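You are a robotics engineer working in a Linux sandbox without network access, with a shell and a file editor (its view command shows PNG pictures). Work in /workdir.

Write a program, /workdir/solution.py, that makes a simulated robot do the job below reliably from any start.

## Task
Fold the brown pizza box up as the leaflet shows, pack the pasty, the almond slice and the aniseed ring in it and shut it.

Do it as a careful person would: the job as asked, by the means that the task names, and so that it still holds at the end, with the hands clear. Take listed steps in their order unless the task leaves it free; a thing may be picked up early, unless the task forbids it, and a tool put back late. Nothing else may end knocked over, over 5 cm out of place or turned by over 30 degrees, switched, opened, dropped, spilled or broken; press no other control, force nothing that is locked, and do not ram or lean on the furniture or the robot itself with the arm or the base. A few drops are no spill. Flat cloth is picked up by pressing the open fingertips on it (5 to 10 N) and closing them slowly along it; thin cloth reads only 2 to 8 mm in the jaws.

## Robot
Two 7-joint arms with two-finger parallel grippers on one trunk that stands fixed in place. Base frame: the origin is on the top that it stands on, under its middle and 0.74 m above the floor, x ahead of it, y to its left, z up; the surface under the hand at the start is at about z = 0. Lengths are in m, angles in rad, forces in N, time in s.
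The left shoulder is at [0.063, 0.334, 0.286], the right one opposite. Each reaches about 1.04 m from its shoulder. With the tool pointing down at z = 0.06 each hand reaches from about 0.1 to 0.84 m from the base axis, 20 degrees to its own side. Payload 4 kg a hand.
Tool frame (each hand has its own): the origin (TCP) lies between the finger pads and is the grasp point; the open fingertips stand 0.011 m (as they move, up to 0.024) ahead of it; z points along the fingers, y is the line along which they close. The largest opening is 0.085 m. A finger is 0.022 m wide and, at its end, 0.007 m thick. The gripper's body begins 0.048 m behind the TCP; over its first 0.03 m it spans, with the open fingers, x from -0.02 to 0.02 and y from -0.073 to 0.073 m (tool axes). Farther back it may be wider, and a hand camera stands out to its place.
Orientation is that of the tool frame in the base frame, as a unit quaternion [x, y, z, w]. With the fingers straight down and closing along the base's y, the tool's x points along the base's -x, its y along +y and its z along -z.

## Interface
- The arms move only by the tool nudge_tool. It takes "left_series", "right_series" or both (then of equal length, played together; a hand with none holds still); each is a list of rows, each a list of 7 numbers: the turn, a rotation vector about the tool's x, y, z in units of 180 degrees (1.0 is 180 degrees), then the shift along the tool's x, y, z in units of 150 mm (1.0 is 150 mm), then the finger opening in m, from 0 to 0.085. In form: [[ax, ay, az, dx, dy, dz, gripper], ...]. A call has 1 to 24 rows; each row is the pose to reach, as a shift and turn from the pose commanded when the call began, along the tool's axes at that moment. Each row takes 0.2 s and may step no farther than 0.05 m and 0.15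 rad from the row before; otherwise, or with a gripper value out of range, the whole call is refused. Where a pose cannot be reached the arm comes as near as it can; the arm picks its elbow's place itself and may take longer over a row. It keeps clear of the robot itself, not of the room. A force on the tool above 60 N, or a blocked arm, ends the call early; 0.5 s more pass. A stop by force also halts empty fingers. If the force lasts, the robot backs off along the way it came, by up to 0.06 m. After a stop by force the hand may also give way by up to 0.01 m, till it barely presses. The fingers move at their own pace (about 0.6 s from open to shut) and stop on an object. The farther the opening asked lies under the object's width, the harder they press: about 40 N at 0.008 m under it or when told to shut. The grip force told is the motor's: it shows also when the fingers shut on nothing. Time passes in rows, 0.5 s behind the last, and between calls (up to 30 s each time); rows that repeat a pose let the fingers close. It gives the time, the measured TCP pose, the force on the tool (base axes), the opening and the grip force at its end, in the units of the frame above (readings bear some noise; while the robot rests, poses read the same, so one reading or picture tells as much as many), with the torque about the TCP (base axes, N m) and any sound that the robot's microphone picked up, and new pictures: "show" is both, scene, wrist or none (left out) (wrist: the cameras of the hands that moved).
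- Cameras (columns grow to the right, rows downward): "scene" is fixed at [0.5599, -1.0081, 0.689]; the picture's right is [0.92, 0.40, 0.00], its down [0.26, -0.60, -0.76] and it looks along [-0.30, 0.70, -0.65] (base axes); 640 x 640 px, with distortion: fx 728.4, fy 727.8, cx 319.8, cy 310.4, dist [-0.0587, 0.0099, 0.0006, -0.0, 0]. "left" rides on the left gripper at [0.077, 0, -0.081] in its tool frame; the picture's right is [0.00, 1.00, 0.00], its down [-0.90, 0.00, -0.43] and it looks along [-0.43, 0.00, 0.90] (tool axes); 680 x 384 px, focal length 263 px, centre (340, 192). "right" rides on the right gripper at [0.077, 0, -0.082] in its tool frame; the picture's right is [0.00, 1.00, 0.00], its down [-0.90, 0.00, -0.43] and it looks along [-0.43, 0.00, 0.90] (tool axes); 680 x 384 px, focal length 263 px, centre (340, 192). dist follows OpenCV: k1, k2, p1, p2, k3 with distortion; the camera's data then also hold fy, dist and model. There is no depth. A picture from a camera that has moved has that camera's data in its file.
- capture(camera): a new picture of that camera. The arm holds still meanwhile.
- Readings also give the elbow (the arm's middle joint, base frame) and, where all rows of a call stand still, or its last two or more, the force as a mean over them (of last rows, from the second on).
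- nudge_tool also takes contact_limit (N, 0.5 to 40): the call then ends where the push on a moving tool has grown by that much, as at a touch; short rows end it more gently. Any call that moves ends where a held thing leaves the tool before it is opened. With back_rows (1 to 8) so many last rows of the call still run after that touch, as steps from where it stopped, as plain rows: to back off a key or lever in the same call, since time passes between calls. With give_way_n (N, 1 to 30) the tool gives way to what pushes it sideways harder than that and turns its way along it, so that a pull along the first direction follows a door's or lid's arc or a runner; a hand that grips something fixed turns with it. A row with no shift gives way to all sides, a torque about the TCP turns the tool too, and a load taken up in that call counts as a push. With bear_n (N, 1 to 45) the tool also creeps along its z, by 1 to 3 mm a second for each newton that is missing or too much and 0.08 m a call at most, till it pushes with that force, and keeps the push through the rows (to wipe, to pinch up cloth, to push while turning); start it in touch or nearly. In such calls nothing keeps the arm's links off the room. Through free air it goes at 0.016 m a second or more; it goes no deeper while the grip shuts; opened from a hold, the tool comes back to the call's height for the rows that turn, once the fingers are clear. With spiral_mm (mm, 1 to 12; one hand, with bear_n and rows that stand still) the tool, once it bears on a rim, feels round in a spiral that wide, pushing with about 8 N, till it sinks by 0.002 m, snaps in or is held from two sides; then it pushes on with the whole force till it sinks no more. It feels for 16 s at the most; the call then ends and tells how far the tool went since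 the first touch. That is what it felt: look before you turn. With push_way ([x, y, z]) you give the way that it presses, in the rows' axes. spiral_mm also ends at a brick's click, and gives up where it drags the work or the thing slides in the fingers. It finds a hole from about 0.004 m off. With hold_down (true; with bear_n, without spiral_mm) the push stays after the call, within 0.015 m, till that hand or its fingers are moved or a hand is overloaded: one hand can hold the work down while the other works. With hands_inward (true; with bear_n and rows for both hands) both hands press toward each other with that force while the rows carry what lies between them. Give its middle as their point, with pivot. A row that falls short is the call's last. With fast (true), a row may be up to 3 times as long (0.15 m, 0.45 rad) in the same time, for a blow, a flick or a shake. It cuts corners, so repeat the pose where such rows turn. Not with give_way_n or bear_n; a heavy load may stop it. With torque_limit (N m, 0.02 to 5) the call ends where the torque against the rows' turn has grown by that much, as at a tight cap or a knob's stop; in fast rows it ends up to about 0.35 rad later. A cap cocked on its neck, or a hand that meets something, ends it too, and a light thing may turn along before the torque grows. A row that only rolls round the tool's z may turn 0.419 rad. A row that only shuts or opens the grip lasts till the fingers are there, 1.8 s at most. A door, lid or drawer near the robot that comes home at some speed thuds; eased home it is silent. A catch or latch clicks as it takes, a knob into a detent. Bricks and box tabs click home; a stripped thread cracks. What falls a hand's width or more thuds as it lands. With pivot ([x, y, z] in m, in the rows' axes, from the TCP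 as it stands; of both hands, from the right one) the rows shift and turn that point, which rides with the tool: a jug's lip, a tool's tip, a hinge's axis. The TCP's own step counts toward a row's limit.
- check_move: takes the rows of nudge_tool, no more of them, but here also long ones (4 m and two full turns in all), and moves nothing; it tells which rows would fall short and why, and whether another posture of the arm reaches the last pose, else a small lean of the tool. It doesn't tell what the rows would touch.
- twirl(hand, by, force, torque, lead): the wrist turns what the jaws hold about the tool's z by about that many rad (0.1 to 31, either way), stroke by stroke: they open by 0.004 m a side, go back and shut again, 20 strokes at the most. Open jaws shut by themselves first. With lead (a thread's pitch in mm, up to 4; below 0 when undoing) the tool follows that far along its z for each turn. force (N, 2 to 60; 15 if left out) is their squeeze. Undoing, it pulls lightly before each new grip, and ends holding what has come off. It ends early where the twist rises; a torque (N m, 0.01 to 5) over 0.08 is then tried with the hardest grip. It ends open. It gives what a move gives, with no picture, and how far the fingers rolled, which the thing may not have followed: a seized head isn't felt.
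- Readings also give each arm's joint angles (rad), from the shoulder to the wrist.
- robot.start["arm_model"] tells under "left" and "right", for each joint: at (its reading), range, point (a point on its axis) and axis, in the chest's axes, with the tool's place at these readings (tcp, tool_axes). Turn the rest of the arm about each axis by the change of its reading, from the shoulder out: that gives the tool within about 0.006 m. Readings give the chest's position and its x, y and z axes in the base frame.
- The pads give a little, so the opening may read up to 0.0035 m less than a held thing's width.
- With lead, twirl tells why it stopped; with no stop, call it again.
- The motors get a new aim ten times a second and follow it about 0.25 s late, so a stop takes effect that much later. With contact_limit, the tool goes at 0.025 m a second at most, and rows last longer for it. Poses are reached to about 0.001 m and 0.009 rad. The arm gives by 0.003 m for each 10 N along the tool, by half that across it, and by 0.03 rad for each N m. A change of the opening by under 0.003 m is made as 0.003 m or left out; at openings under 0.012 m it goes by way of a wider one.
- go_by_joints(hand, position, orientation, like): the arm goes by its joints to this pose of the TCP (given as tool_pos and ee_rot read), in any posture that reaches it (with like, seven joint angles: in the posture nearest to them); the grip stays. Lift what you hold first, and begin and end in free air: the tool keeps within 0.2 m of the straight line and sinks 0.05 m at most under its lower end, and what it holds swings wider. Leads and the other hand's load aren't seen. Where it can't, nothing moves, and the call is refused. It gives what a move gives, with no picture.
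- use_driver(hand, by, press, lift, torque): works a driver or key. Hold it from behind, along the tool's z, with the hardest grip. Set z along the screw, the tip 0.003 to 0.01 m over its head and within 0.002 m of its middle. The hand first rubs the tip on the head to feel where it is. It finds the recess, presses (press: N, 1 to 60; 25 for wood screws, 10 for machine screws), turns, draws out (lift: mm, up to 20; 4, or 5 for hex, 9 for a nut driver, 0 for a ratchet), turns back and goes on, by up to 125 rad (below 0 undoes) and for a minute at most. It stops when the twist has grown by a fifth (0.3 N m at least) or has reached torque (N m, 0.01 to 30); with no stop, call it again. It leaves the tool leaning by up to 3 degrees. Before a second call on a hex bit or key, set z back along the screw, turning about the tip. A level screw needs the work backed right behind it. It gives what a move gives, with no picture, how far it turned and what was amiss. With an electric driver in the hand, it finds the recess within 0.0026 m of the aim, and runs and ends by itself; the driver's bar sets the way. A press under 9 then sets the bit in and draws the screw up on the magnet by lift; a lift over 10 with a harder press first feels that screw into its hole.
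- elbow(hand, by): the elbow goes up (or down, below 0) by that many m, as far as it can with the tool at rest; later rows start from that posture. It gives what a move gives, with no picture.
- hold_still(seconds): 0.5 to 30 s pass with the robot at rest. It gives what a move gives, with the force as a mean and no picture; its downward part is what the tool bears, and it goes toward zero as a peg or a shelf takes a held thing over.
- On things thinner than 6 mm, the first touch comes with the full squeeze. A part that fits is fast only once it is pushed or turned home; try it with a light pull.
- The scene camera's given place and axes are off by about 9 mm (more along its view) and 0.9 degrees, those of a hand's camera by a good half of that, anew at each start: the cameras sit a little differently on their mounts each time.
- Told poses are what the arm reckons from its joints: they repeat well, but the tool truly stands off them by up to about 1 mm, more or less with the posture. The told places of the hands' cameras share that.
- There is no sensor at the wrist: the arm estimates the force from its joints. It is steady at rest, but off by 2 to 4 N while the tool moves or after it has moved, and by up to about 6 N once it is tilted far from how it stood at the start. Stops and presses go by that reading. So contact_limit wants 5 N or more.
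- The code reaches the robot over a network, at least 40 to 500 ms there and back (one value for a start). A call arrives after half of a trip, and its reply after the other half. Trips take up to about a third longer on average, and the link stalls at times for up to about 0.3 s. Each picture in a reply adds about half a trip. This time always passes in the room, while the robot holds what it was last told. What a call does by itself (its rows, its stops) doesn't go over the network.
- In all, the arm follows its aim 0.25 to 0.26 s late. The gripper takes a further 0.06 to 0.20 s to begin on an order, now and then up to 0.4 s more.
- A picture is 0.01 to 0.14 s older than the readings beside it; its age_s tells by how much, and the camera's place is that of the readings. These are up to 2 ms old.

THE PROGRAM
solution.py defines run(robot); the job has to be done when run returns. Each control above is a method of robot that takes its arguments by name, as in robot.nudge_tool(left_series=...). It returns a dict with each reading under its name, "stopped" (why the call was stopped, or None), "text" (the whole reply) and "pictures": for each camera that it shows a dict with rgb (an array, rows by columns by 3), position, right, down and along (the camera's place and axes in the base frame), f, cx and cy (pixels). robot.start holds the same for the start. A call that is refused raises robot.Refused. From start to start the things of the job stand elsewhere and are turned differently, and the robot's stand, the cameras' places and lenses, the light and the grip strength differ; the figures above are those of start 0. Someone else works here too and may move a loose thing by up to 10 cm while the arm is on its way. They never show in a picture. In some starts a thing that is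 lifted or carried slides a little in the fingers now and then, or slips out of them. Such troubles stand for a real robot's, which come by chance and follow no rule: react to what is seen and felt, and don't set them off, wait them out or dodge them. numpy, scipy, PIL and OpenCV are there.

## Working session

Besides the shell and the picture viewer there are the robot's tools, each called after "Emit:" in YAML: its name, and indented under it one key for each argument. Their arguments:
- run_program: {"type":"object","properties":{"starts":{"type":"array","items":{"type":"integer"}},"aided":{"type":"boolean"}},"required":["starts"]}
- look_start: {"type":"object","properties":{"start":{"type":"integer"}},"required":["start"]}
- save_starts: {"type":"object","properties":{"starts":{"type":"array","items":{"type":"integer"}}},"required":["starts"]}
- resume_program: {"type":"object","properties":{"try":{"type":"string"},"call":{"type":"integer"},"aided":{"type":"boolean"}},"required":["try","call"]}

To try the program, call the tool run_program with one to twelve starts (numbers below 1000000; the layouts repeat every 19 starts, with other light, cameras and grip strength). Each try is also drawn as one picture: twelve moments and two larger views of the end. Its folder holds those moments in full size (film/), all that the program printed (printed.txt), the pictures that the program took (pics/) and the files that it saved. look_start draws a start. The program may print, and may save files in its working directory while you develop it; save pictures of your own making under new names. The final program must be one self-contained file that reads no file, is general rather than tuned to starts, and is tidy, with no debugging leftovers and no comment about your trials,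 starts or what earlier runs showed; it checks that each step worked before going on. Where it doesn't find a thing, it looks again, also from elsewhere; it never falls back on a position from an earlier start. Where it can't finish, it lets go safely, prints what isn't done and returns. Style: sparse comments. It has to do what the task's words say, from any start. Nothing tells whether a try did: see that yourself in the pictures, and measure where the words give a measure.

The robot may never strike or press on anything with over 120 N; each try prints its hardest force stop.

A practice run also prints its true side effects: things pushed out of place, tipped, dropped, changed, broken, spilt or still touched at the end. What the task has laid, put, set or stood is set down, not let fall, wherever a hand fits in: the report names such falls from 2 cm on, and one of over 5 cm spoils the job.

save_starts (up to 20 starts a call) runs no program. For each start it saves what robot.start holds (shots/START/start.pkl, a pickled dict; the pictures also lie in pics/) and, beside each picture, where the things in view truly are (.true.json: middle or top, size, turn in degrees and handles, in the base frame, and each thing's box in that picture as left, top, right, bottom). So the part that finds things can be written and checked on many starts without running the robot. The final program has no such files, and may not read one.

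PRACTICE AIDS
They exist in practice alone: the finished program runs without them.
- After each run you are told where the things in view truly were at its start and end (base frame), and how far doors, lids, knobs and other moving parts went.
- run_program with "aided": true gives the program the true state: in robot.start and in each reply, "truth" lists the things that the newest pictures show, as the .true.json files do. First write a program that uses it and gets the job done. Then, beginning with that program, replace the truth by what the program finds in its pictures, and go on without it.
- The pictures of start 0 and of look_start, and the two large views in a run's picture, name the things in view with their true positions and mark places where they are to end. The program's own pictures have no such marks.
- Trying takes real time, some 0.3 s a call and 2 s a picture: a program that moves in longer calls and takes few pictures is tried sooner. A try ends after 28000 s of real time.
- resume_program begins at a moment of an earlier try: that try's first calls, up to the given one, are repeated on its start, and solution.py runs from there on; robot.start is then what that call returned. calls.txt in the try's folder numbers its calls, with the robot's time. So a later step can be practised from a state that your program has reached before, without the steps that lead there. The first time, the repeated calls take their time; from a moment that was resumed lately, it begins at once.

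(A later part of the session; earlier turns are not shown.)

```bash
cd /workdir; ls dev; cat dev/lib0.py; cat dev/e16.py
```

```text
armdata.py
e1.py
e10.py
e11.py
e12.py
e13.py
e14.py
e15.py
e16.py
e2.py
e3.py
e4.py
e5.py
e6.py
e7.py
e8.py
e9.py
fitk.py
kin.py
lib0.py
maps.py
mk.sh
sheet.py
vis.py
import numpy as np, cv2, json, pickle, time
from scipy.spatial.transform import Rotation as Rot
np.set_printoptions(precision=1,suppress=True,linewidth=200)
Z=np.array([0,0,1.]); HANDS=('left','right'); rad=np.radians
def unit(v):
    v=np.asarray(v,float); return v/np.linalg.norm(v)
def frame(z,x):
    z=unit(z); x=np.asarray(x,float); x=unit(x-z*(x@z)); return np.column_stack([x,np.cross(z,x),z])
def rot(axis,deg): return Rot.from_rotvec(unit(axis)*rad(deg)).as_matrix()
def tiplen(g): return 0.011+np.sqrt(0.0575**2-(g/2-0.0055)**2)-0.044
SH={'inner wall':'iw','wall top':'wt','front wall':'fw','right front ear':'rfe','left front ear':'lfe','right back ear':'rbe','left back ear':'lbe','right side':'rs','left side':'ls','back wall':'bw','lid':'lid','lid flap':'flap','right lid wing':'rw','left lid wing':'lw'}
class Bot:
    def __init__(s,robot):
        s.r=robot; s.last=robot.start; s.p={}; s.R={}; s.g={}; s.T={}; s.log=[]
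        for h in HANDS: s.sync(h); s.g[h]=min(0.085,max(0,robot.start[h+'_finger_gap']))
        s.truth(); s.setbox()
    def sync(s,h):
        s.p[h]=np.array(s.last[h+'_tool_pos']); s.R[h]=Rot.from_quat(s.last[h+'_ee_rot']).as_matrix()
    def truth(s,r=None):
        r=r or s.last
        s.now={t['name'].replace('brown pizza box ',''):t for t in r.get('truth',[])}; s.T.update(s.now)
    def setbox(s):
        B=s.T['brown pizza box']; s.o=np.array([*B['centre'][:2],0]); a=rad(B['yaw'])
        PV={'right side':(86.5,0),'left side':(-86.5,0),'front wall':(0,-91.5),'back wall':(0,91.5)}
        A=[(0,0)];Q=[B['centre'][:2]]
        for n,v in PV.items():
            if n in s.now: A.append(v); Q.append(s.now[n]['pivot'][:2])
        if len(A)>2:
            A=np.array(A)@[1e-3,1e-3j]; Q=np.array(Q)@[1,1j]
            a=np.angle(np.sum((Q-Q.mean())*np.conj(A-A.mean()))); o=Q.mean()-A.mean()*np.exp(1j*a); s.o=np.array([o.real,o.imag,0])
        s.B=rot(Z,np.degrees(a)); s.U,s.V=s.B[:,0],s.B[:,1]
    def W(s,u,v,z): return s.o+s.B@np.array([u,v,z])*1e-3
    def loc(s,p): return s.B.T@(np.array(p)-s.o)*1e3
    def say(s,tag,h=None,pic=None):
        if pic: s.truth(s.r.capture(camera=pic))
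        t=' '.join(f"{SH[n]}={s.now[n]['now']:.0f}" for n in SH if n in s.now and abs(s.now[n]['now']-s.__dict__.setdefault('seen',{}).get(n,0))>1.5 and not s.seen.update({n:s.now[n]['now']}))
        B=s.now.get('brown pizza box')
        if B: t+=f" box{s.loc(B['centre'])} y{B['yaw']} t{B['tilt']}"
        for k in ([h] if isinstance(h,str) else h or []):
            g=s.last[k+'_finger_gap']; R=Rot.from_quat(s.last[k+'_ee_rot']).as_matrix()
            t+=f" | {k[0]} tip{s.loc(s.last[k+'_tool_pos']+R[:,2]*tiplen(g))} F{s.B.T@s.last[k+'_ft_force']} g{g*1e3:.1f}"
        ex=[l for l in s.last['text'].split('\n') if not l.startswith(('t:','left_','right_','chest','left joints','right joints'))]
        print(f"{s.last['t']:.0f}s {tag}: {t}",*ex)
    def path(s,ways,step=0.04,turn=0.14,**kw):
        hs=list(ways); cur={h:(s.p[h],s.R[h],s.g[h]) for h in hs}; out={h:[] for h in hs}
        for k in range(len(ways[hs[0]])):
            n=1
            for h in hs:
                p,R,g=ways[h][k]; p0,R0,g0=cur[h]
                n=max(n,int(np.ceil(max(np.linalg.norm(p-p0)/step,Rot.from_matrix(R0.T@R).magnitude()/turn)-1e-6)))
            for h in hs:
                p,R,g=ways[h][k]; p0,R0,g0=cur[h]; rv=Rot.from_matrix(R0.T@R).as_rotvec()
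                out[h]+=[(p0+(p-p0)*j/n,R0@Rot.from_rotvec(rv*j/n).as_matrix(),g) for j in range(1,n+1)]; cur[h]=(p,R,g)
        for i in range(0,len(out[hs[0]]),24):
            a={}
            for h in hs:
                p0,A=s.p[h],s.R[h]
                a[h+'_series']=[[float(v) for v in [*(Rot.from_matrix(A.T@Q).as_rotvec()/np.pi),*(A.T@(q-p0)/0.15),g]] for q,Q,g in out[h][i:i+24]]
            s.last=s.r.nudge_tool(**a,**kw); s.truth()
            for h in hs: s.p[h],s.R[h],s.g[h]=out[h][i:i+24][-1]
            s.log.append({k:v for k,v in s.last.items() if k!='pictures'}|{'way':{h:out[h][i:i+24] for h in hs}}); pickle.dump(s.log,open('log.pkl','wb'))
            if s.last['stopped'] or 'bear_n' in kw or 'out of reach' in s.last['text']:
                for h in hs: s.sync(h)
                break
        return s.last
    def go(s,h,p=None,R=None,g=None,**kw):
        p=s.p[h] if p is None else np.asarray(p,float); R=s.R[h] if R is None else R; g=s.g[h] if g is None else g
        return s.path({h:[(p,R,g)]},**kw)
    def pose(s,uvz,Rb,g=0.0,off=(0,0)):
        R=s.B@Rb; return (s.W(*uvz)-R@np.array([off[0]*1e-3,off[1]*1e-3,tiplen(g)]),R,g)
    def wait(s,t): s.last=s.r.hold_still(seconds=t); s.truth()
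def down(camdeg): return frame(-Z,[np.cos(rad(camdeg)),np.sin(rad(camdeg)),0])
X=np.array([1.,0,0]); Y=np.array([0,1.,0])
def load(b,h,pose,F,at):
    p,R,g=pose; F=b.B@np.array(F,float); z=R[:,2]
    if not hasattr(b,'arm'): b.arm={k:Arm(ARM[k],np.array([0,0,0.2859])) for k in HANDS}
    J=b.arm[h].jac(b.last[h+'_joint angles'])[2]; W=np.r_[F,np.cross(b.W(*at)-p,F)]
    e=J@(np.array([.8,1,1.2,.8,2,2.8,2])*1e-3*(J.T@W)); m=0.004*(W[3:]+np.cross(z*0.14,F))
    e+=np.r_[0.28e-3*z*(z@F)+np.cross(m,z*0.14),0.0116*W[3:]+m]
    return p+e[:3],Rot.from_rotvec(e[3:]).as_matrix()@R,g
def look(b,*cams):
    now={}
    for c in cams or ('scene',): b.truth(b.r.capture(camera=c)); now.update(b.now)
    b.now=now; b.say('look')
def lidpt(a,k,r,n=0): return np.array([0,*(np.array([91.5,1.4])+38.2*e2(a)+r*e2(a+k)+n*e2(a+k+90))])
def shut(b):
    RC=rot(X,-25)@down(90)
    C=lambda a,k,F=0: load(b,'left',b.pose(lidpt(a,k,155,-1.4),RC,0,(-11,0)),(0,0,-F),lidpt(a,k,155))
    E=lambda a,dv=0,dz=0: b.pose(lidpt(a,0,173,-1.4)+RC[:,2]*18+Y*dv+Z*dz,RC,0,(-11,0))
    def go(tag,*w): b.path({'left':list(w)}); b.say(tag,'left')
    go('eng',E(50,30,40),E(50,30,40),E(50,20),E(50),E(58),E(65),C(75,0),C(85,5),C(92,12),C(92,25),C(92,38),C(92,50))
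    b.path({'right':[b.pose((0,-140,80),rot(X,38)@down(-90),0.06)]})
    go('65',C(92,58),C(92,65))
    C2=lambda a,k,F=0: load(b,'left',b.pose(lidpt(a,k,133,-1.4),RC,0,(11,0)),(0,0,-F),lidpt(a,k,133))
    go('76',C2(92,70),C2(92,76)); look(b,'scene','left')
    go('82',C2(92,82))
    go('90',C2(90,90,2)); look(b,'scene')
    go('10N',C2(90,90,10)); b.wait(8); b.say('held','left')
    go('up',C2(90,90),C2(90,85),C2(90,80)); look(b,'scene')
    go('off',b.pose((0,-40,130),RC,0)); look(b,'scene','left')
def run(robot):
    b=Bot(robot); look(b); b.setbox(); RH=rot(X,38)@down(-90)
    b.path({'right':[(b.p['right']+Z*0.02,b.R['right'],0.06)]}); b.sync('right'); look(b); b.setbox()
    up=press(b,'right',(0,195),RH,0.06,(0,0,-42)); look(b); b.setbox()
    crease(b,'left',(0,302.7),(0,1),29,180,170)
    b.path({'right':up+[b.pose((0,60,90),RH,0.06)]})
    up=press(b,'right',(0,-45),RH,0.06,(0,0,-20)); look(b,'scene'); b.setbox()
    RR=rot(X,-5)@down(180); off=(0,25*np.sign(RR[1,1]))
    P=lambda at,F=(0,0): load(b,'left',b.pose(at,RR,0.05,off),(0,*F),at)
    def go(tag,*w): b.path({'left':list(w)}); b.say(tag,'left')
    go('pre',P((0,318,70)),P((0,314,8)),P((0,312,0),(0,-2)),P((0,305,0),(0,-2)),P((0,304,0),(-5,-1)))
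    A=lambda a: P(lidpt(a,0,174,min(5,a/8-1.4)),-5*e2(a)+e2(a+90))
    go('45',*[A(a) for a in (1,3,8,15,25,35,45)])
    go('95',*[A(a) for a in (55,65,75,85,92,100)]); b.wait(5)
    go('off',A(85),A(70),P(lidpt(55,0,175,5)),P(lidpt(50,0,200))); look(b,'scene')
    b.path({'right':up+[b.pose((0,-110,70),RH,0.06),b.pose((0,-110,8),RH,0.06,(11,0)),b.pose((0,-94,22),RH,0.06,(-11,0))]}); look(b,'scene')
    shut(b)
```

Emit:
resume_program:
  try: "022_start1"
  call: 115
  aided: true

```text
start 1: the program ran to its end; ended at 298 s after 42 calls; force stops 0; side effects: none; picture: runs/023_start1/film.png
truly, at the start (base frame, m): brown pizza box middle [0.345, -0.419, 0.002], turned 17.0 degrees; pasty middle [0.609, -0.513, 0.023], turned 137.0 degrees; brown pizza box inside top [0.344, -0.417, 0.003], turned 17.0 degrees; almond slice middle [0.553, -0.574, 0.023], turned 137.0 degrees; aniseed ring middle [0.495, -0.637, 0.022], turned 137.0 degrees; brown pizza box inner wall middle [0.391, -0.567, 0.002], turned to 0.0 degrees (shut 90.0, open 0.0); baking board middle [0.553, -0.574, 0.006], turned 137.0 degrees; brown pizza box wall top middle [0.384, -0.546, 0.002], turned to 0.0 degrees (shut 90.0, open 0.0); brown pizza box right front ear middle [0.478, -0.494, 0.002], turned to 0.0 degrees (shut 90.0, open 0.0); brown pizza box front wall middle [0.377, -0.525, 0.002], turned to -0.0 degrees (shut 90.0, open 0.0); brown pizza box lid flap middle [0.251, -0.116, 0.002], turned to 0.0 degrees (shut 90.0, open 0.0); brown pizza box right lid wing middle [0.372, -0.181, 0.002], turned to 0.0 degrees (shut 90.0, open 0.0); brown pizza box leaflet middle [0.563, -0.186, 0.133], turned -50.0 degrees; brown pizza box left front ear middle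 [0.277, -0.557, 0.002], turned to 0.0 degrees (shut 90.0, open 0.0); brown pizza box right side middle [0.446, -0.387, 0.002], turned to 0.0 degrees (shut 90.0, open 0.0); brown pizza box lid middle [0.28, -0.212, 0.002], turned to 0.0 degrees (shut 90.0, open 0.0)
truly, at the end (base frame, m): brown pizza box middle [0.345, -0.425, 0.002], turned 16.0 degrees; pasty middle [0.609, -0.513, 0.023], turned 137.0 degrees; brown pizza box inside top [0.344, -0.423, 0.003], turned 16.0 degrees; almond slice middle [0.553, -0.574, 0.023], turned 137.0 degrees; aniseed ring middle [0.495, -0.637, 0.022], turned 137.0 degrees; brown pizza box wall top middle [0.37, -0.51, 0.039], turned to 93.7 degrees (shut 90.0, open 0.0); brown pizza box front wall middle [0.371, -0.513, 0.021], turned to 89.2 degrees (shut 90.0, open 0.0); brown pizza box inner wall middle [0.369, -0.506, 0.02], turned to 85.2 degrees (shut 90.0, open 0.0); brown pizza box right side middle [0.427, -0.4, 0.021], turned to 90.6 degrees (shut 90.0, open 0.0); brown pizza box left side middle [0.262, -0.449, 0.021], turned to 90.7 degrees (shut 90.0, open 0.0); baking board middle [0.553, -0.574, 0.006], turned 137.0 degrees; brown pizza box right back ear middle [0.381, -0.321, 0.02], turned to 87.1 degrees (shut 90.0, open 0.0); brown pizza box left back ear middle [0.257, -0.357, 0.02], turned to 85.0 degrees (shut 90.0, open 0.0); brown pizza box back wall middle [0.313, -0.319, 0.003], turned to 3.8 degrees (shut 90.0, open 0.0); brown pizza box lid middle [0.283, -0.218, 0.013], turned to 2.2 degrees (shut 90.0, open 0.0); brown pizza box right lid wing middle [0.364, -0.193, 0.028], turned to 82.0 degrees (shut 90.0, open 0.0)
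truly, parts that move: brown pizza box inner wall turns from 90 (shut) to 0 (open) degrees: 0 at the start, 0 to 85.2 on the way, 85.2 at the end; brown pizza box wall top turns from 90 (shut) to 0 (open) degrees: 0 at the start, 0 to 93.9 on the way, 93.7 at the end; brown pizza box right front ear turns from 90 (shut) to 0 (open) degrees: 0 at the start, 0 to 0 on the way, 0 at the end; brown pizza box front wall turns from 90 (shut) to 0 (open) degrees: -0 at the start, -0 to 89.2 on the way, 89.2 at the end; brown pizza box lid flap turns from 90 (shut) to 0 (open) degrees: 0 at the start, 0 to 172 on the way, 101.6 at the end; brown pizza box right lid wing turns from 90 (shut) to 0 (open) degrees: 0 at the start, 0 to 82.1 on the way, 82 at the end; brown pizza box left front ear turns from 90 (shut) to 0 (open) degrees: 0 at the start, 0 to 0 on the way, 0 at the end; brown pizza box right side turns from 90 (shut) to 0 (open) degrees: 0 at the start, 0 to 90.7 on the way, 90.6 at the end
4 2. ] y17.0 t0
229s pre:  box[-0.2 -0.5  2. ] y17.0 t0 | l tip[  0.1 306.4   2.9] F[ 0.  13.9  4. ] g51.6
231s lift: flap=48 box[ 0.5 -1.8  2. ] y17.0 t0 | l tip[  0.  294.8  24.8] F[ 1.1 15.7  7. ] g52.0
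236s 85: flap=86 box[ 0.5 -1.8  2. ] y17.0 t0 | l tip[ -1.2 279.2  25. ] F[-1.3  5.8  0.2] g50.4
238s top: flap=172 box[ 0.5 -1.8  2. ] y17.0 t0 | l tip[ -1.2 256.9   5. ] F[-1.1  1.8  3.9] g50.4
246s off: flap=102 box[ 0.5 -1.8  2. ] y17.0 t0 | l tip[ -0.1 297.6  72. ] F[0.3 1.3 0.3] g50.1
252s hold: wt=94 fw=89 box[ 0.5 -1.8  2. ] y17.0 t0 | r tip[  0.  -35.8   9. ] F[ 1.3  0.2 20.5] g60.8
252s look:  box[ 0.5 -1.8  2. ] y17.0 t0
254s pre:  box[-0.1 -0.4  2. ] y17.0 t0 | l tip[ -0.3 278.6   2.5] F[-1.8  4.5  2.5] g50.4
256s 45: bw=4 lid=2 box[-0.1 -0.4  2. ] y17.0 t0 | l tip[ -0.9 211.5 155.6] F[-0.2 -0.   0. ] g50.1
259s 95:  box[-0.1 -0.4  2. ] y17.0 t0 | l tip[  1.3  90.4 210.6] F[ 0.1  1.4 -1.8] g50.1 left hand out of reach, approached as far as the arm can: row 4 (row 4: joint 4 at its end (1 is at the shoulder); short by 0.01 m and 0.0 rad)
265s off:  box[-0.1 -0.4  2. ] y17.0 t0 | l tip[  0.2  89.2 209.5] F[-0.2 -0.3 -0.7] g50.1 left hand out of reach, approached as far as the arm can: row 1 (row 1: joint 4 at its end (1 is at the shoulder); short by 0.009 m and 0.0 rad)
265s look:  box[-0.1 -0.4  2. ] y17.0 t0 left hand out of reach, approached as far as the arm can: row 1 (row 1: joint 4 at its end (1 is at the shoulder); short by 0.009 m and 0.0 rad)
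269s look:  box[-0.2  2.7  2. ] y16.0 t0
276s eng:  box[-0.2  2.7  2. ] y16.0 t0 | l tip[  0.3 -21.9 131.9] F[-1.   1.8  0.5] g0.0
279s 65:  box[-0.2  2.7  2. ] y16.0 t0 | l tip[  0.8 -42.1  98. ] F[-0.4  0.4 -0.1] g0.0
281s 76:  box[-0.2  2.7  2. ] y16.0 t0 | l tip[  0.2 -50.3  73.9] F[-0.2  0.6  0.3] g0.0
281s look:  box[-0.2  2.7  2. ] y16.0 t0
283s 82:  box[-0.2  2.7  2. ] y16.0 t0 | l tip[  0.5 -52.2  59.6] F[-0.3 -1.2  1.2] g0.0
284s 90:  box[-0.2  2.7  2. ] y16.0 t0 | l tip[  0.7 -51.1  43.5] F[-0.8 -0.3 -1.2] g0.0
284s look:  box[-0.2  2.7  2. ] y16.0 t0
285s 10N:  box[-0.2  2.7  2. ] y16.0 t0 | l tip[  0.  -49.1  35.5] F[-1.7 -0.2  0.8] g0.0
294s held:  box[-0.2  2.7  2. ] y16.0 t0 | l tip[ -0.2 -48.9  35.3] F[-1.7 -0.2  0.6] g0.0
295s up:  box[-0.2  2.7  2. ] y16.0 t0 | l tip[ -0.6 -50.1  69.4] F[-0.3  0.7 -1.4] g0.0
295s look:  box[-0.2  2.7  2. ] y16.0 t0
297s off:  box[-0.2  2.7  2. ] y16.0 t0 | l tip[  0.5 -40.4 131.3] F[ 0.7  1.3 -0.9] g0.0
297s look:  box[-0.2  2.7  2. ] y16.0 t0
```

```bash
cd /workdir; head -20 runs/023_start1/printed.txt | cut -c1-250; cat runs/023_start1/calls.txt | tail -45 | cut -c1-150; cat dev/e15.py dev/e12.py dev/e13.py dev/e14.py dev/e3.py; grep -n "def press" -A12 dev/e8.py; head -8 dev/e8.py; head -12 dev/e10.py; cat dev/kin.py; cat dev/mk.sh
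```

```text
219s look: iw=85 rbe=87 lbe=85 rs=91 ls=91 rw=82 lw=78 box[-0.   0.2  2. ] y17.0 t0 taken
221s look:  box[-0.3 -0.8  2. ] y17.0 t0 stopped in row 1 (right hand): the held thing left the tool; the commanded pose is now the measured one
224s hold:  box[0.1 0.4 2. ] y17.0 t0 | r tip[ -0.7 204.    8.6] F[-0.2  1.8 39.7] g62.8
224s look:  box[0.1 0.4 2. ] y17.0 t0
229s pre:  box[-0.2 -0.5  2. ] y17.0 t0 | l tip[  0.1 306.4   2.9] F[ 0.  13.9  4. ] g51.6
231s lift: flap=48 box[ 0.5 -1.8  2. ] y17.0 t0 | l tip[  0.  294.8  24.8] F[ 1.1 15.7  7. ] g52.0
236s 85: flap=86 box[ 0.5 -1.8  2. ] y17.0 t0 | l tip[ -1.2 279.2  25. ] F[-1.3  5.8  0.2] g50.4
238s top: flap=172 box[ 0.5 -1.8  2. ] y17.0 t0 | l tip[ -1.2 256.9   5. ] F[-1.1  1.8  3.9] g50.4
246s off: flap=102 box[ 0.5 -1.8  2. ] y17.0 t0 | l tip[ -0.1 297.6  72. ] F[0.3 1.3 0.3] g50.1
252s hold: wt=94 fw=89 box[ 0.5 -1.8  2. ] y17.0 t0 | r tip[  0.  -35.8   9. ] F[ 1.3  0.2 20.5] g60.8
252s look:  box[ 0.5 -1.8  2. ] y17.0 t0
254s pre:  box[-0.1 -0.4  2. ] y17.0 t0 | l tip[ -0.3 278.6   2.5] F[-1.8  4.5  2.5] g50.4
256s 45: bw=4 lid=2 box[-0.1 -0.4  2. ] y17.0 t0 | l tip[ -0.9 211.5 155.6] F[-0.2 -0.   0. ] g50.1
259s 95:  box[-0.1 -0.4  2. ] y17.0 t0 | l tip[  1.3  90.4 210.6] F[ 0.1  1.4 -1.8] g50.1 left hand out of reach, approached as far as the arm can: row 4 (row 4: joint 4 at its end (1 is at the shoulder); short by 0.01 m and 0.0 rad)
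265s off:  box[-0.1 -0.4  2. ] y17.0 t0 | l tip[  0.2  89.2 209.5] F[-0.2 -0.3 -0.7] g50.1 left hand out of reach, approached as far as the arm can: row 1 (row 1: joint 4 at its end (1 is at the shoulder); short by 0.009 m and 0.0 rad)
265s look:  box[-0.1 -0.4  2. ] y17.0 t0 left hand out of reach, approached as far as the arm can: row 1 (row 1: joint 4 at its end (1 is at the shoulder); short by 0.009 m and 0.0 rad)
269s look:  box[-0.2  2.7  2. ] y16.0 t0
276s eng:  box[-0.2  2.7  2. ] y16.0 t0 | l tip[  0.3 -21.9 131.9] F[-1.   1.8  0.5] g0.0
279s 65:  box[-0.2  2.7  2. ] y16.0 t0 | l tip[  0.8 -42.1  98. ] F[-0.4  0.4 -0.1] g0.0
281s 76:  box[-0.2  2.7  2. ] y16.0 t0 | l tip[  0.2 -50.3  73.9] F[-0.2  0.6  0.3] g0.0
113 217.5 s hold_still
114 219.1 s nudge_tool
115 219.3 s capture
116 219.7 s capture
117 220.9 s nudge_tool
118 221.1 s capture
119 222.9 s nudge_tool
120 224.4 s nudge_tool
121 224.7 s capture
122 229.3 s nudge_tool
123 231.2 s nudge_tool
124 233.5 s hold_still
125 236.0 s nudge_tool
126 237.5 s nudge_tool
127 244.2 s hold_still
128 245.9 s nudge_tool
129 247.6 s nudge_tool
130 250.2 s nudge_tool
131 251.7 s nudge_tool
132 251.9 s capture
133 254.2 s nudge_tool
134 256.4 s nudge_tool
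135 258.7 s nudge_tool
136 264.4 s hold_still
137 265.3 s nudge_tool
138 265.6 s capture
139 268.6 s nudge_tool
140 268.8 s capture
141 274.9 s nudge_tool
142 276.0 s nudge_tool
143 277.1 s nudge_tool
144 279.1 s nudge_tool
145 280.6 s nudge_tool
146 280.8 s capture
147 281.1 s capture
148 283.0 s nudge_tool
149 284.0 s nudge_tool
150 284.3 s capture
151 285.3 s nudge_tool
152 294.0 s hold_still
153 295.4 s nudge_tool
154 295.6 s capture
155 296.9 s nudge_tool
156 297.1 s capture
157 297.4 s capture
def crease(b,h,H,d,L,cam,top,N=16):
    H=np.array([*H,0.]); d=np.array([*d,0.]); g=0.05
    def P(r,z,F=(0,0),t=5):
        RR=rot(np.cross(Z,d),t)@down(cam); at=H+d*r+Z*z
        return load(b,h,b.pose(at,RR,g,(0,25*np.sign(RR[:,1]@d))),d*F[0]+Z*F[1],at)
    def go(tag,*w): b.path({h:list(w)}); b.say(tag,h)
    T=200/L
    go('pre',P(L+12,70),P(L+12,70),P(L+8,8),P(L+7,0,(0,-2)),P(L+1,0,(0,-2)),P(L,0,(-N/2,-2)),P(L,0,(-N,-1)))
    go('lift',*[P(*(L*e2(a)+[0,0.3]),-N*e2(a)+min(T,a*0.5)*e2(a+90)) for a in (4,10,18,28,40,50)])
    b.wait(1.5)
    go('85',P(L,20),P(L+9,10),P(L+7,0.5),*[P(L*c(a)+1.4*sn(a),max(0.5,L*sn(a)-7),(-8,0)) for a in (20,32,44,56,70,85)])
    D=lambda a,F=9: P(*((L-8)*e2(a)+1.4*e2(a-90)+[0,1.4]),F*e2(a+90),0)
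    go('top',*[D(a) for a in np.linspace(95,top,4)]); b.wait(6)
    go('off',D(110,3),P(20,25),P(20,70))
def run(robot):
    b=Bot(robot); look(b); b.setbox()
    b.path({'left':[(b.p['left']+Z*0.05,b.R['left'],G),b.pose((0,120,90),RL,0)]})
    b.path({'right':[b.pose((0,-60,80),down(-90),0.05)]})
    up=press(b,'right',(0,-30),rot(X,15)@down(-90),0.05,(0,0,-15)); look(b); b.setbox()
    ear(b,'left',1,1,rot(X,-20)@down(90),150,40); ear(b,'left',-1,1,rot(Y,15)@rot(X,-20)@down(90),150,40)
    b.path({'right':up}); b.path({'left':[b.pose((0,150,100),rot(X,-20)@down(90),0.05),b.pose((60,280,100),down(90),0.05)]})
    RH=rot(X,38)@down(-90)
    b.path({'right':[b.pose((0,60,90),RH,0.06),b.pose((0,190,70),RH,0.06)]})
    up=press(b,'right',(0,195),RH,0.06,(0,0,-42)); look(b); b.setbox()
    crease(b,'left',(82,270),(1,0),28.5,90,142); look(b); b.setbox()
    crease(b,'left',(-82,270),(-1,0),28.5,90,142); look(b); b.setbox()
    crease(b,'left',(0,302.7),(0,1),29,0,142)
    b.path({'right':up+[b.pose((0,60,90),RH,0.06)]})
    up=press(b,'right',(0,-45),RH,0.06,(0,0,-20)); look(b,'scene','left')
def over(b,s,v,top):
    RR=rot(Y,0)@down(-90); g=0.06; off=(0,30*s*np.sign(RR[0,1]))
    P=lambda u,z,F=(0,0): load(b,'right',b.pose((s*u,v,z),RR,g,off),(s*F[0],0,F[1]),(s*u,v,z))
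    D=lambda a,F=8: P(86.5+29*c(a)+1.4*sn(a),1.4+29*sn(a)-1.4*c(a),(-F*sn(a),F*c(a)))
    b.path({'right':[P(118,70),P(118,70),P(115,28)]+[D(a) for a in (90,105,120,135)]+[D(142,12),D(148,16),D(top,18)]}); b.say(top,'right'); b.wait(7); b.say(top,'right')
    b.path({'right':[D(140,5),D(110,2),P(105,30),P(105,70)]}); b.say('off')
def ear(b,h,s,e,Rb,top,DU=28):
    H=np.array([86.5*s,88.2*e,0]); pts=FING@Rb.T; z0=10-pts[:,2].min(); pts=pts[pts[:,2]+z0<36]
    def E(a,dz=0,r=30,du=0):
        er=np.array([-s*sn(a),e*c(a),0]); et=np.array([-s*c(a),-e*sn(a),0])
        return b.pose(H+r*er-et*(1.4+(pts@et).max())+Z*(z0+dz)+X*s*du,Rb)
    b.path({h:[E(0,45,du=DU)]*2+[E(0,du=DU)]+[E(a) for a in np.linspace(0,top,8)]},step=0.03); b.wait(4); b.say(f'ear{top}',h)
    b.path({h:[E(a) for a in (110,80)]+[E(70,50)]},step=0.025)
def front(b):
    def P(wz,F=(0,0),t=5,g=45):
        RR=rot(X,t)@down(0); at=(0,-wz[0],wz[1])
        return load(b,'right',b.pose(at,RR,g/1e3,(0,-np.sign(RR[1,1])*g/2)),(0,-F[0],F[1]),at)
    def Q(wz,back,g,F=(0,0),t=15):
        RR=rot(X,t)@down(0); at=(0,-wz[0],wz[1])
        return load(b,'right',b.pose(at,RR,g/1e3,(0,np.sign(RR[1,1])*(g/2+back))),(0,-F[0],F[1]),at)
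    def go(*w): b.path({'right':list(w)}); rel(b)
    A=lambda a,k,F,T: P(pt(a,k,36)+[0,0.2],-F*e2(a)+T*e2(a+90))
    go(P((183,70)),P((180,8)),P((179,0),(0,-2)),P((174,0),(0,-2)),P((172.5,0),(-5,-2)),P((172.5,0),(-9,-1)))
    go(A(2,3,9,0.3),A(6,9,9,1),*[A(a,19,9,1.5) for a in (11,19,28,38,48,58,66)])
    go(A(52,10,5,0.7),A(36,2,0,0),P((170,48)),P((230,50)))
    go(*[Q((185,45),7,0)]*3,Q((180,26),7,0))
    go(*[Q(pt(a,k,36.5)+[2,-15],7,0,2.5*e2(a+90)) for a,k in ((32,2),(44,5),(56,8),(68,10),(80,10),(90,12))])
    D=lambda k,g=0: Q(pt(92,k,np.interp(k,[20,70],[22,29])),7,g,6*e2(182+k))
    go(D(22),D(34),D(46))
    go(D(58),D(70))
    go(*[D(70,g) for g in (4,8,12,16,20,24,28,32,36)]); look(b,'right')
    def K(k,w=93):
        p=pt(90,k,np.interp(k,[90,150],[23,24])); t=np.interp(k,[110,180],[15,0])
        return Q(p,0,(w-p[0])/c(t),(0,-8*sn(k)),t)
    go(K(80,100),K(90,97),K(100,94),K(110))
    go(K(125),K(140)); look(b,'right')
    go(K(150),K(160))
    go(K(170),K(180)); look(b,'right')
    go(*[b.pose((0,-88.1,15),down(0),0.003)]*2); look(b,'right')
    go(*[b.pose((0,-88.1,15),down(0),0.03)]*3)
    go(b.pose((0,-88,90),down(0),0.06)); look(b,'right','scene')
def run(robot):
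    b=Bot(robot); look(b); b.setbox()
    over(b,-1,-40,155); over(b,1,-20,155)
    ear(b,'right',1,-1,down(-90),138); ear(b,'right',-1,-1,down(-90),138)
    b.path({'right':[b.pose((0,-170,80),down(0),0.06)]}); look(b); b.setbox()
    front(b)
def run(robot):
    b=Bot(robot); look(b); b.setbox()
    def go(*w): b.path({'right':list(w)}); rel(b); print('   grip',b.last['right_finger_force'])
    O=lambda z,g,gc=None,t=0: b.pose((0,-93+g/2,z),rot(X,t)@down(0),g/1e3)[:2]+((g if gc is None else gc)/1e3,)
    go(O(14,24),O(10,26),O(5,27))
    go(O(5,22),O(5,20,16))
    go(O(5,17,0),O(5,17,0)); b.wait(3); rel(b)
    for z in (7,9,11): go(O(z,b.last['right_finger_gap']*1e3-2,0))
    go(O(5,b.last['right_finger_gap']*1e3,0)); look(b,'right')
    go(*[O(6,12,30)]*3)
    go(b.pose((0,-88,90),down(0),0.06)); look(b,'right','scene')
def run(robot):
    b=Bot(robot); look(b); b.setbox()
    def go(*w): b.path({'right':list(w)}); rel(b)
    T=lambda z,F: load(b,'right',b.pose((0,-86,z),down(0),0),(0,0,-F),(0,-86,z))
    go(*[T(60,0)]*4,T(45,0))
    for F in (5,10,15,20,25,32,40): go(T(41,F))
    go(T(41,10),T(41,0),T(60,0)); look(b,'right','scene')
RL=rot(X,-38)@down(90); G=0.06
def hold(b,F,at=(0,55,2.5)): return load(b,'left',b.pose(at,RL,G,off=(11,0)),F,at)
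def side(b,s,v=-20):
    RR=rot(Y,5*s)@down(-90); g=0.06; off=(0,30*s*np.sign(RR[0,1]))
    P=lambda u,z,F=(0,0): load(b,'right',b.pose((s*u,v,z),RR,g,off),(s*F[0],0,F[1]),(s*u,v,z))
    c=lambda a:np.cos(rad(a)); sn=lambda a:np.sin(rad(a))
    b.path({'right':[P(135,70),P(131,8)],'left':[hold(b,(7*s,0,-35))]*2})
    b.path({'right':[P(130,0,(0,-2)),P(124,0,(0,-2)),P(123,0,(-7,-2)),P(123,0,(-14,-1))]}); b.say('pre',HANDS)
    A=lambda a,N,T: P(86.5+36.5*c(a),0.3+36.5*sn(a),(-N*c(a)-T*sn(a),-N*sn(a)+T*c(a)))
    b.path({'right':[A(a,14,min(6,a*0.4)) for a in (4,10,18,28,40,50)]}); b.say('50',HANDS)
    b.path({'right':[P(122,22),P(132,10),P(130,0.5)]}); b.say('off')
    E=lambda a: P(86.5+37*c(a)+1.4*sn(a),max(0.5,37*sn(a)-9),(-np.interp(a,[0,40,90],[7,7,7]),0))
    b.path({'right':[E(a) for a in (12,22,32,44,56,70,85)]}); b.say('85','right')
    D=lambda a: P(86.5+27*c(a)+1.4*sn(a),1.4+27*sn(a)-1.4*c(a),(-9*sn(a),9*c(a)))
    for top in ((110,125,135) if s>0 else (130,)):
        b.path({'right':[D(a) for a in np.linspace(95,top,4)]}); b.say(top,'right')
        b.path({'right':[D(100),P(112,30)]}); b.say('off')
    b.path({'right':[P(112,70)]})
def run(robot):
    b=Bot(robot)
    b.path({'left':[(b.p['left']+[-0.1,-0.05,0.1],b.R['left'],G),b.pose((0,55,170),RL,G),b.pose((0,55,12),RL,G,off=(11,0))],'right':[b.pose((100,-120,230),down(-120),0.06),b.pose((100,-60,150),down(-90),0.06),b.pose((100,-30,100),down(-90),0.06)]})
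    b.path({'left':[hold(b,(0,0,-35))]},step=0.006); b.say('hold','left'); look(b)
    side(b,1); side(b,-1,-40); look(b)
16:def press(b,h,at,Rb,g,F,off=(11,0)):
17-    P=lambda dz,k: load(b,h,b.pose((at[0],at[1],2.5+dz),Rb,g,off),np.array(F)*k,(*at,2.5))
18-    b.path({h:[P(60,0),P(6,0)]}); b.path({h:[P(0,0),P(0,0.3),P(0,0.65),P(0,1)]}); b.say('hold',h)
19-    return [P(0,0.65),P(0,0.3),P(0,0),P(3,0),P(60,0)]
20-def knee(b):
21-    RR=rot(X,5)@down(0); g=0.06; off=(0,-30*np.sign(RR[1,1]))
22-    P=lambda w,z,F=(0,0): load(b,'right',b.pose((0,-w,z),RR,g,off),(0,-F[0],F[1]),(0,-w,z))
23-    pt=lambda a,k,r: np.array([91.5,1.4])+38.2*e2(a)+6.8*e2(a+max(k/2,k-11))+r*e2(a+k)
24-    A=lambda a,k,F: P(*(pt(a,k,36)-[0,1.2]),-F*e2(a))
25-    b.path({'right':[P(183,70),P(180,8),P(179,0,(0,-2)),P(174,0,(0,-2)),P(172.5,0,(-7,-2)),P(172.5,0,(-14,-1))]}); b.say('pre',HANDS)
26-    b.path({'right':[A(1,3,14),A(4,9,14),A(8,18,14),A(10,26,12),A(10,34,10),A(10,44,8),A(10,54,7),A(10,62,6)]}); b.say('k62','right')
27-    b.path({'right':[P(168,30),P(184,18),P(190,18)]}); b.say('off')
28-def run(robot):
c=lambda a:np.cos(rad(a)); sn=lambda a:np.sin(rad(a)); e2=lambda a:np.array([c(a),sn(a)])
def over(b,s,v,top):
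    RR=rot(Y,5*s)@down(-90); g=0.06; off=(0,30*s*np.sign(RR[0,1]))
    P=lambda u,z,F=(0,0): load(b,'right',b.pose((s*u,v,z),RR,g,off),(s*F[0],0,F[1]),(s*u,v,z))
    D=lambda a,F=8: P(86.5+27*c(a)+1.4*sn(a),1.4+27*sn(a)-1.4*c(a),(-F*sn(a),F*c(a)))
    b.path({'right':[P(118,70),P(118,70),P(115,28)]+[D(a) for a in (90,105,120,135)]+[D(top,16)]}); b.wait(7); b.say(top,'right')
    b.path({'right':[D(110),P(105,30),P(105,70)]}); b.say('off')
FING=np.array([(x,y*w,-z) for x in(-11,11) for y in(-1,1) for z,w in((0,7),(10,12),(16,12),(22,12),(28,12),(34,12))])
def pt(a,k,r):
    wt=min(max(k/2,k-11),np.interp(k,[150,180],[97,90]))
    return np.array([91.5,1.4])+38.2*e2(a)+6.8*e2(a+wt)+r*e2(a+k)+1.4*e2(a+k-90)
def rel(b,h='right'):
    a,w,i=[b.now[n]['now'] for n in ('front wall','wall top','inner wall')]
    p=np.array([91.5,1.4])+38.2*e2(a)+6.8*e2(a+w)+36.5*e2(a+w+i)+1.4*e2(a+w+i-90)
    R=Rot.from_quat(b.last[h+'_ee_rot']).as_matrix(); g=b.last[h+'_finger_gap']; d=R.T@(b.W(0,-p[0],p[1])-b.last[h+'_tool_pos']-R[:,2]*tiplen(g))*1e3
    print(f"a={a:.0f} wt={w:.0f} iw={i:.0f} edge up {-d[2]:.1f} out {abs(d[1])-g*500:.1f} F{b.B.T@b.last[h+'_ft_force']} g{g*1e3:.1f}",*[f"{SH[n]}={b.now[n]['now']:.0f}" for n in ('right front ear','left front ear','right side','left side') if n in b.now],*[l for l in b.last['text'].split('\n') if not l.startswith(('t:','left_','right_','chest','left joints','right joints'))])
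def run(robot):
    b=Bot(robot); look(b); b.setbox()
    def Q(wz,back,g,F=(0,0),t=12):
        RR=rot(X,t)@down(0); at=(0,-wz[0],wz[1])
import numpy as np
from scipy.spatial.transform import Rotation as Rot
class Arm:
    def __init__(s,m,chest):
        s.q0=np.array(m['at']); s.lim=np.array(m['range']); s.pt=np.array(m['point'])+chest
        s.ax=np.array(m['axis']); s.ax/=np.linalg.norm(s.ax,axis=1)[:,None]
        s.tcp=np.array(m['tcp'])+chest; s.R=Rot.from_matrix(np.array(m['tool_axes']).T).as_matrix()
        s.K=[np.cross(np.eye(3),a) for a in s.ax]; s.K2=[k@k for k in s.K]
    def fk(s,q):
        R=np.eye(3); t=np.zeros(3); P=[];A=[]
        for i in range(7):
            P.append(R@s.pt[i]+t); A.append(R@s.ax[i]); d=q[i]-s.q0[i]
            R=R@(np.eye(3)+np.sin(d)*s.K[i]+(1-np.cos(d))*s.K2[i]); t=P[-1]-R@s.pt[i]
        return R@s.tcp+t,R@s.R,np.array(P),np.array(A)
    def jac(s,q):
        p,R,P,A=s.fk(q); return p,R,np.vstack([np.cross(A,p-P).T,A.T])
    def ik(s,q,pt,Rt):
        q=np.array(q,float)
        for _ in range(20):
            p,R,J=s.jac(q); e=np.r_[pt-p,Rot.from_matrix(Rt@R.T).as_rotvec()]
            if np.abs(e).max()<1e-5: break
            q+=J.T@np.linalg.solve(J@J.T+1e-4*np.eye(6),e)
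        return q
cd /workdir; cat dev/kin.py dev/armdata.py dev/lib0.py "$@" > solution.py
```

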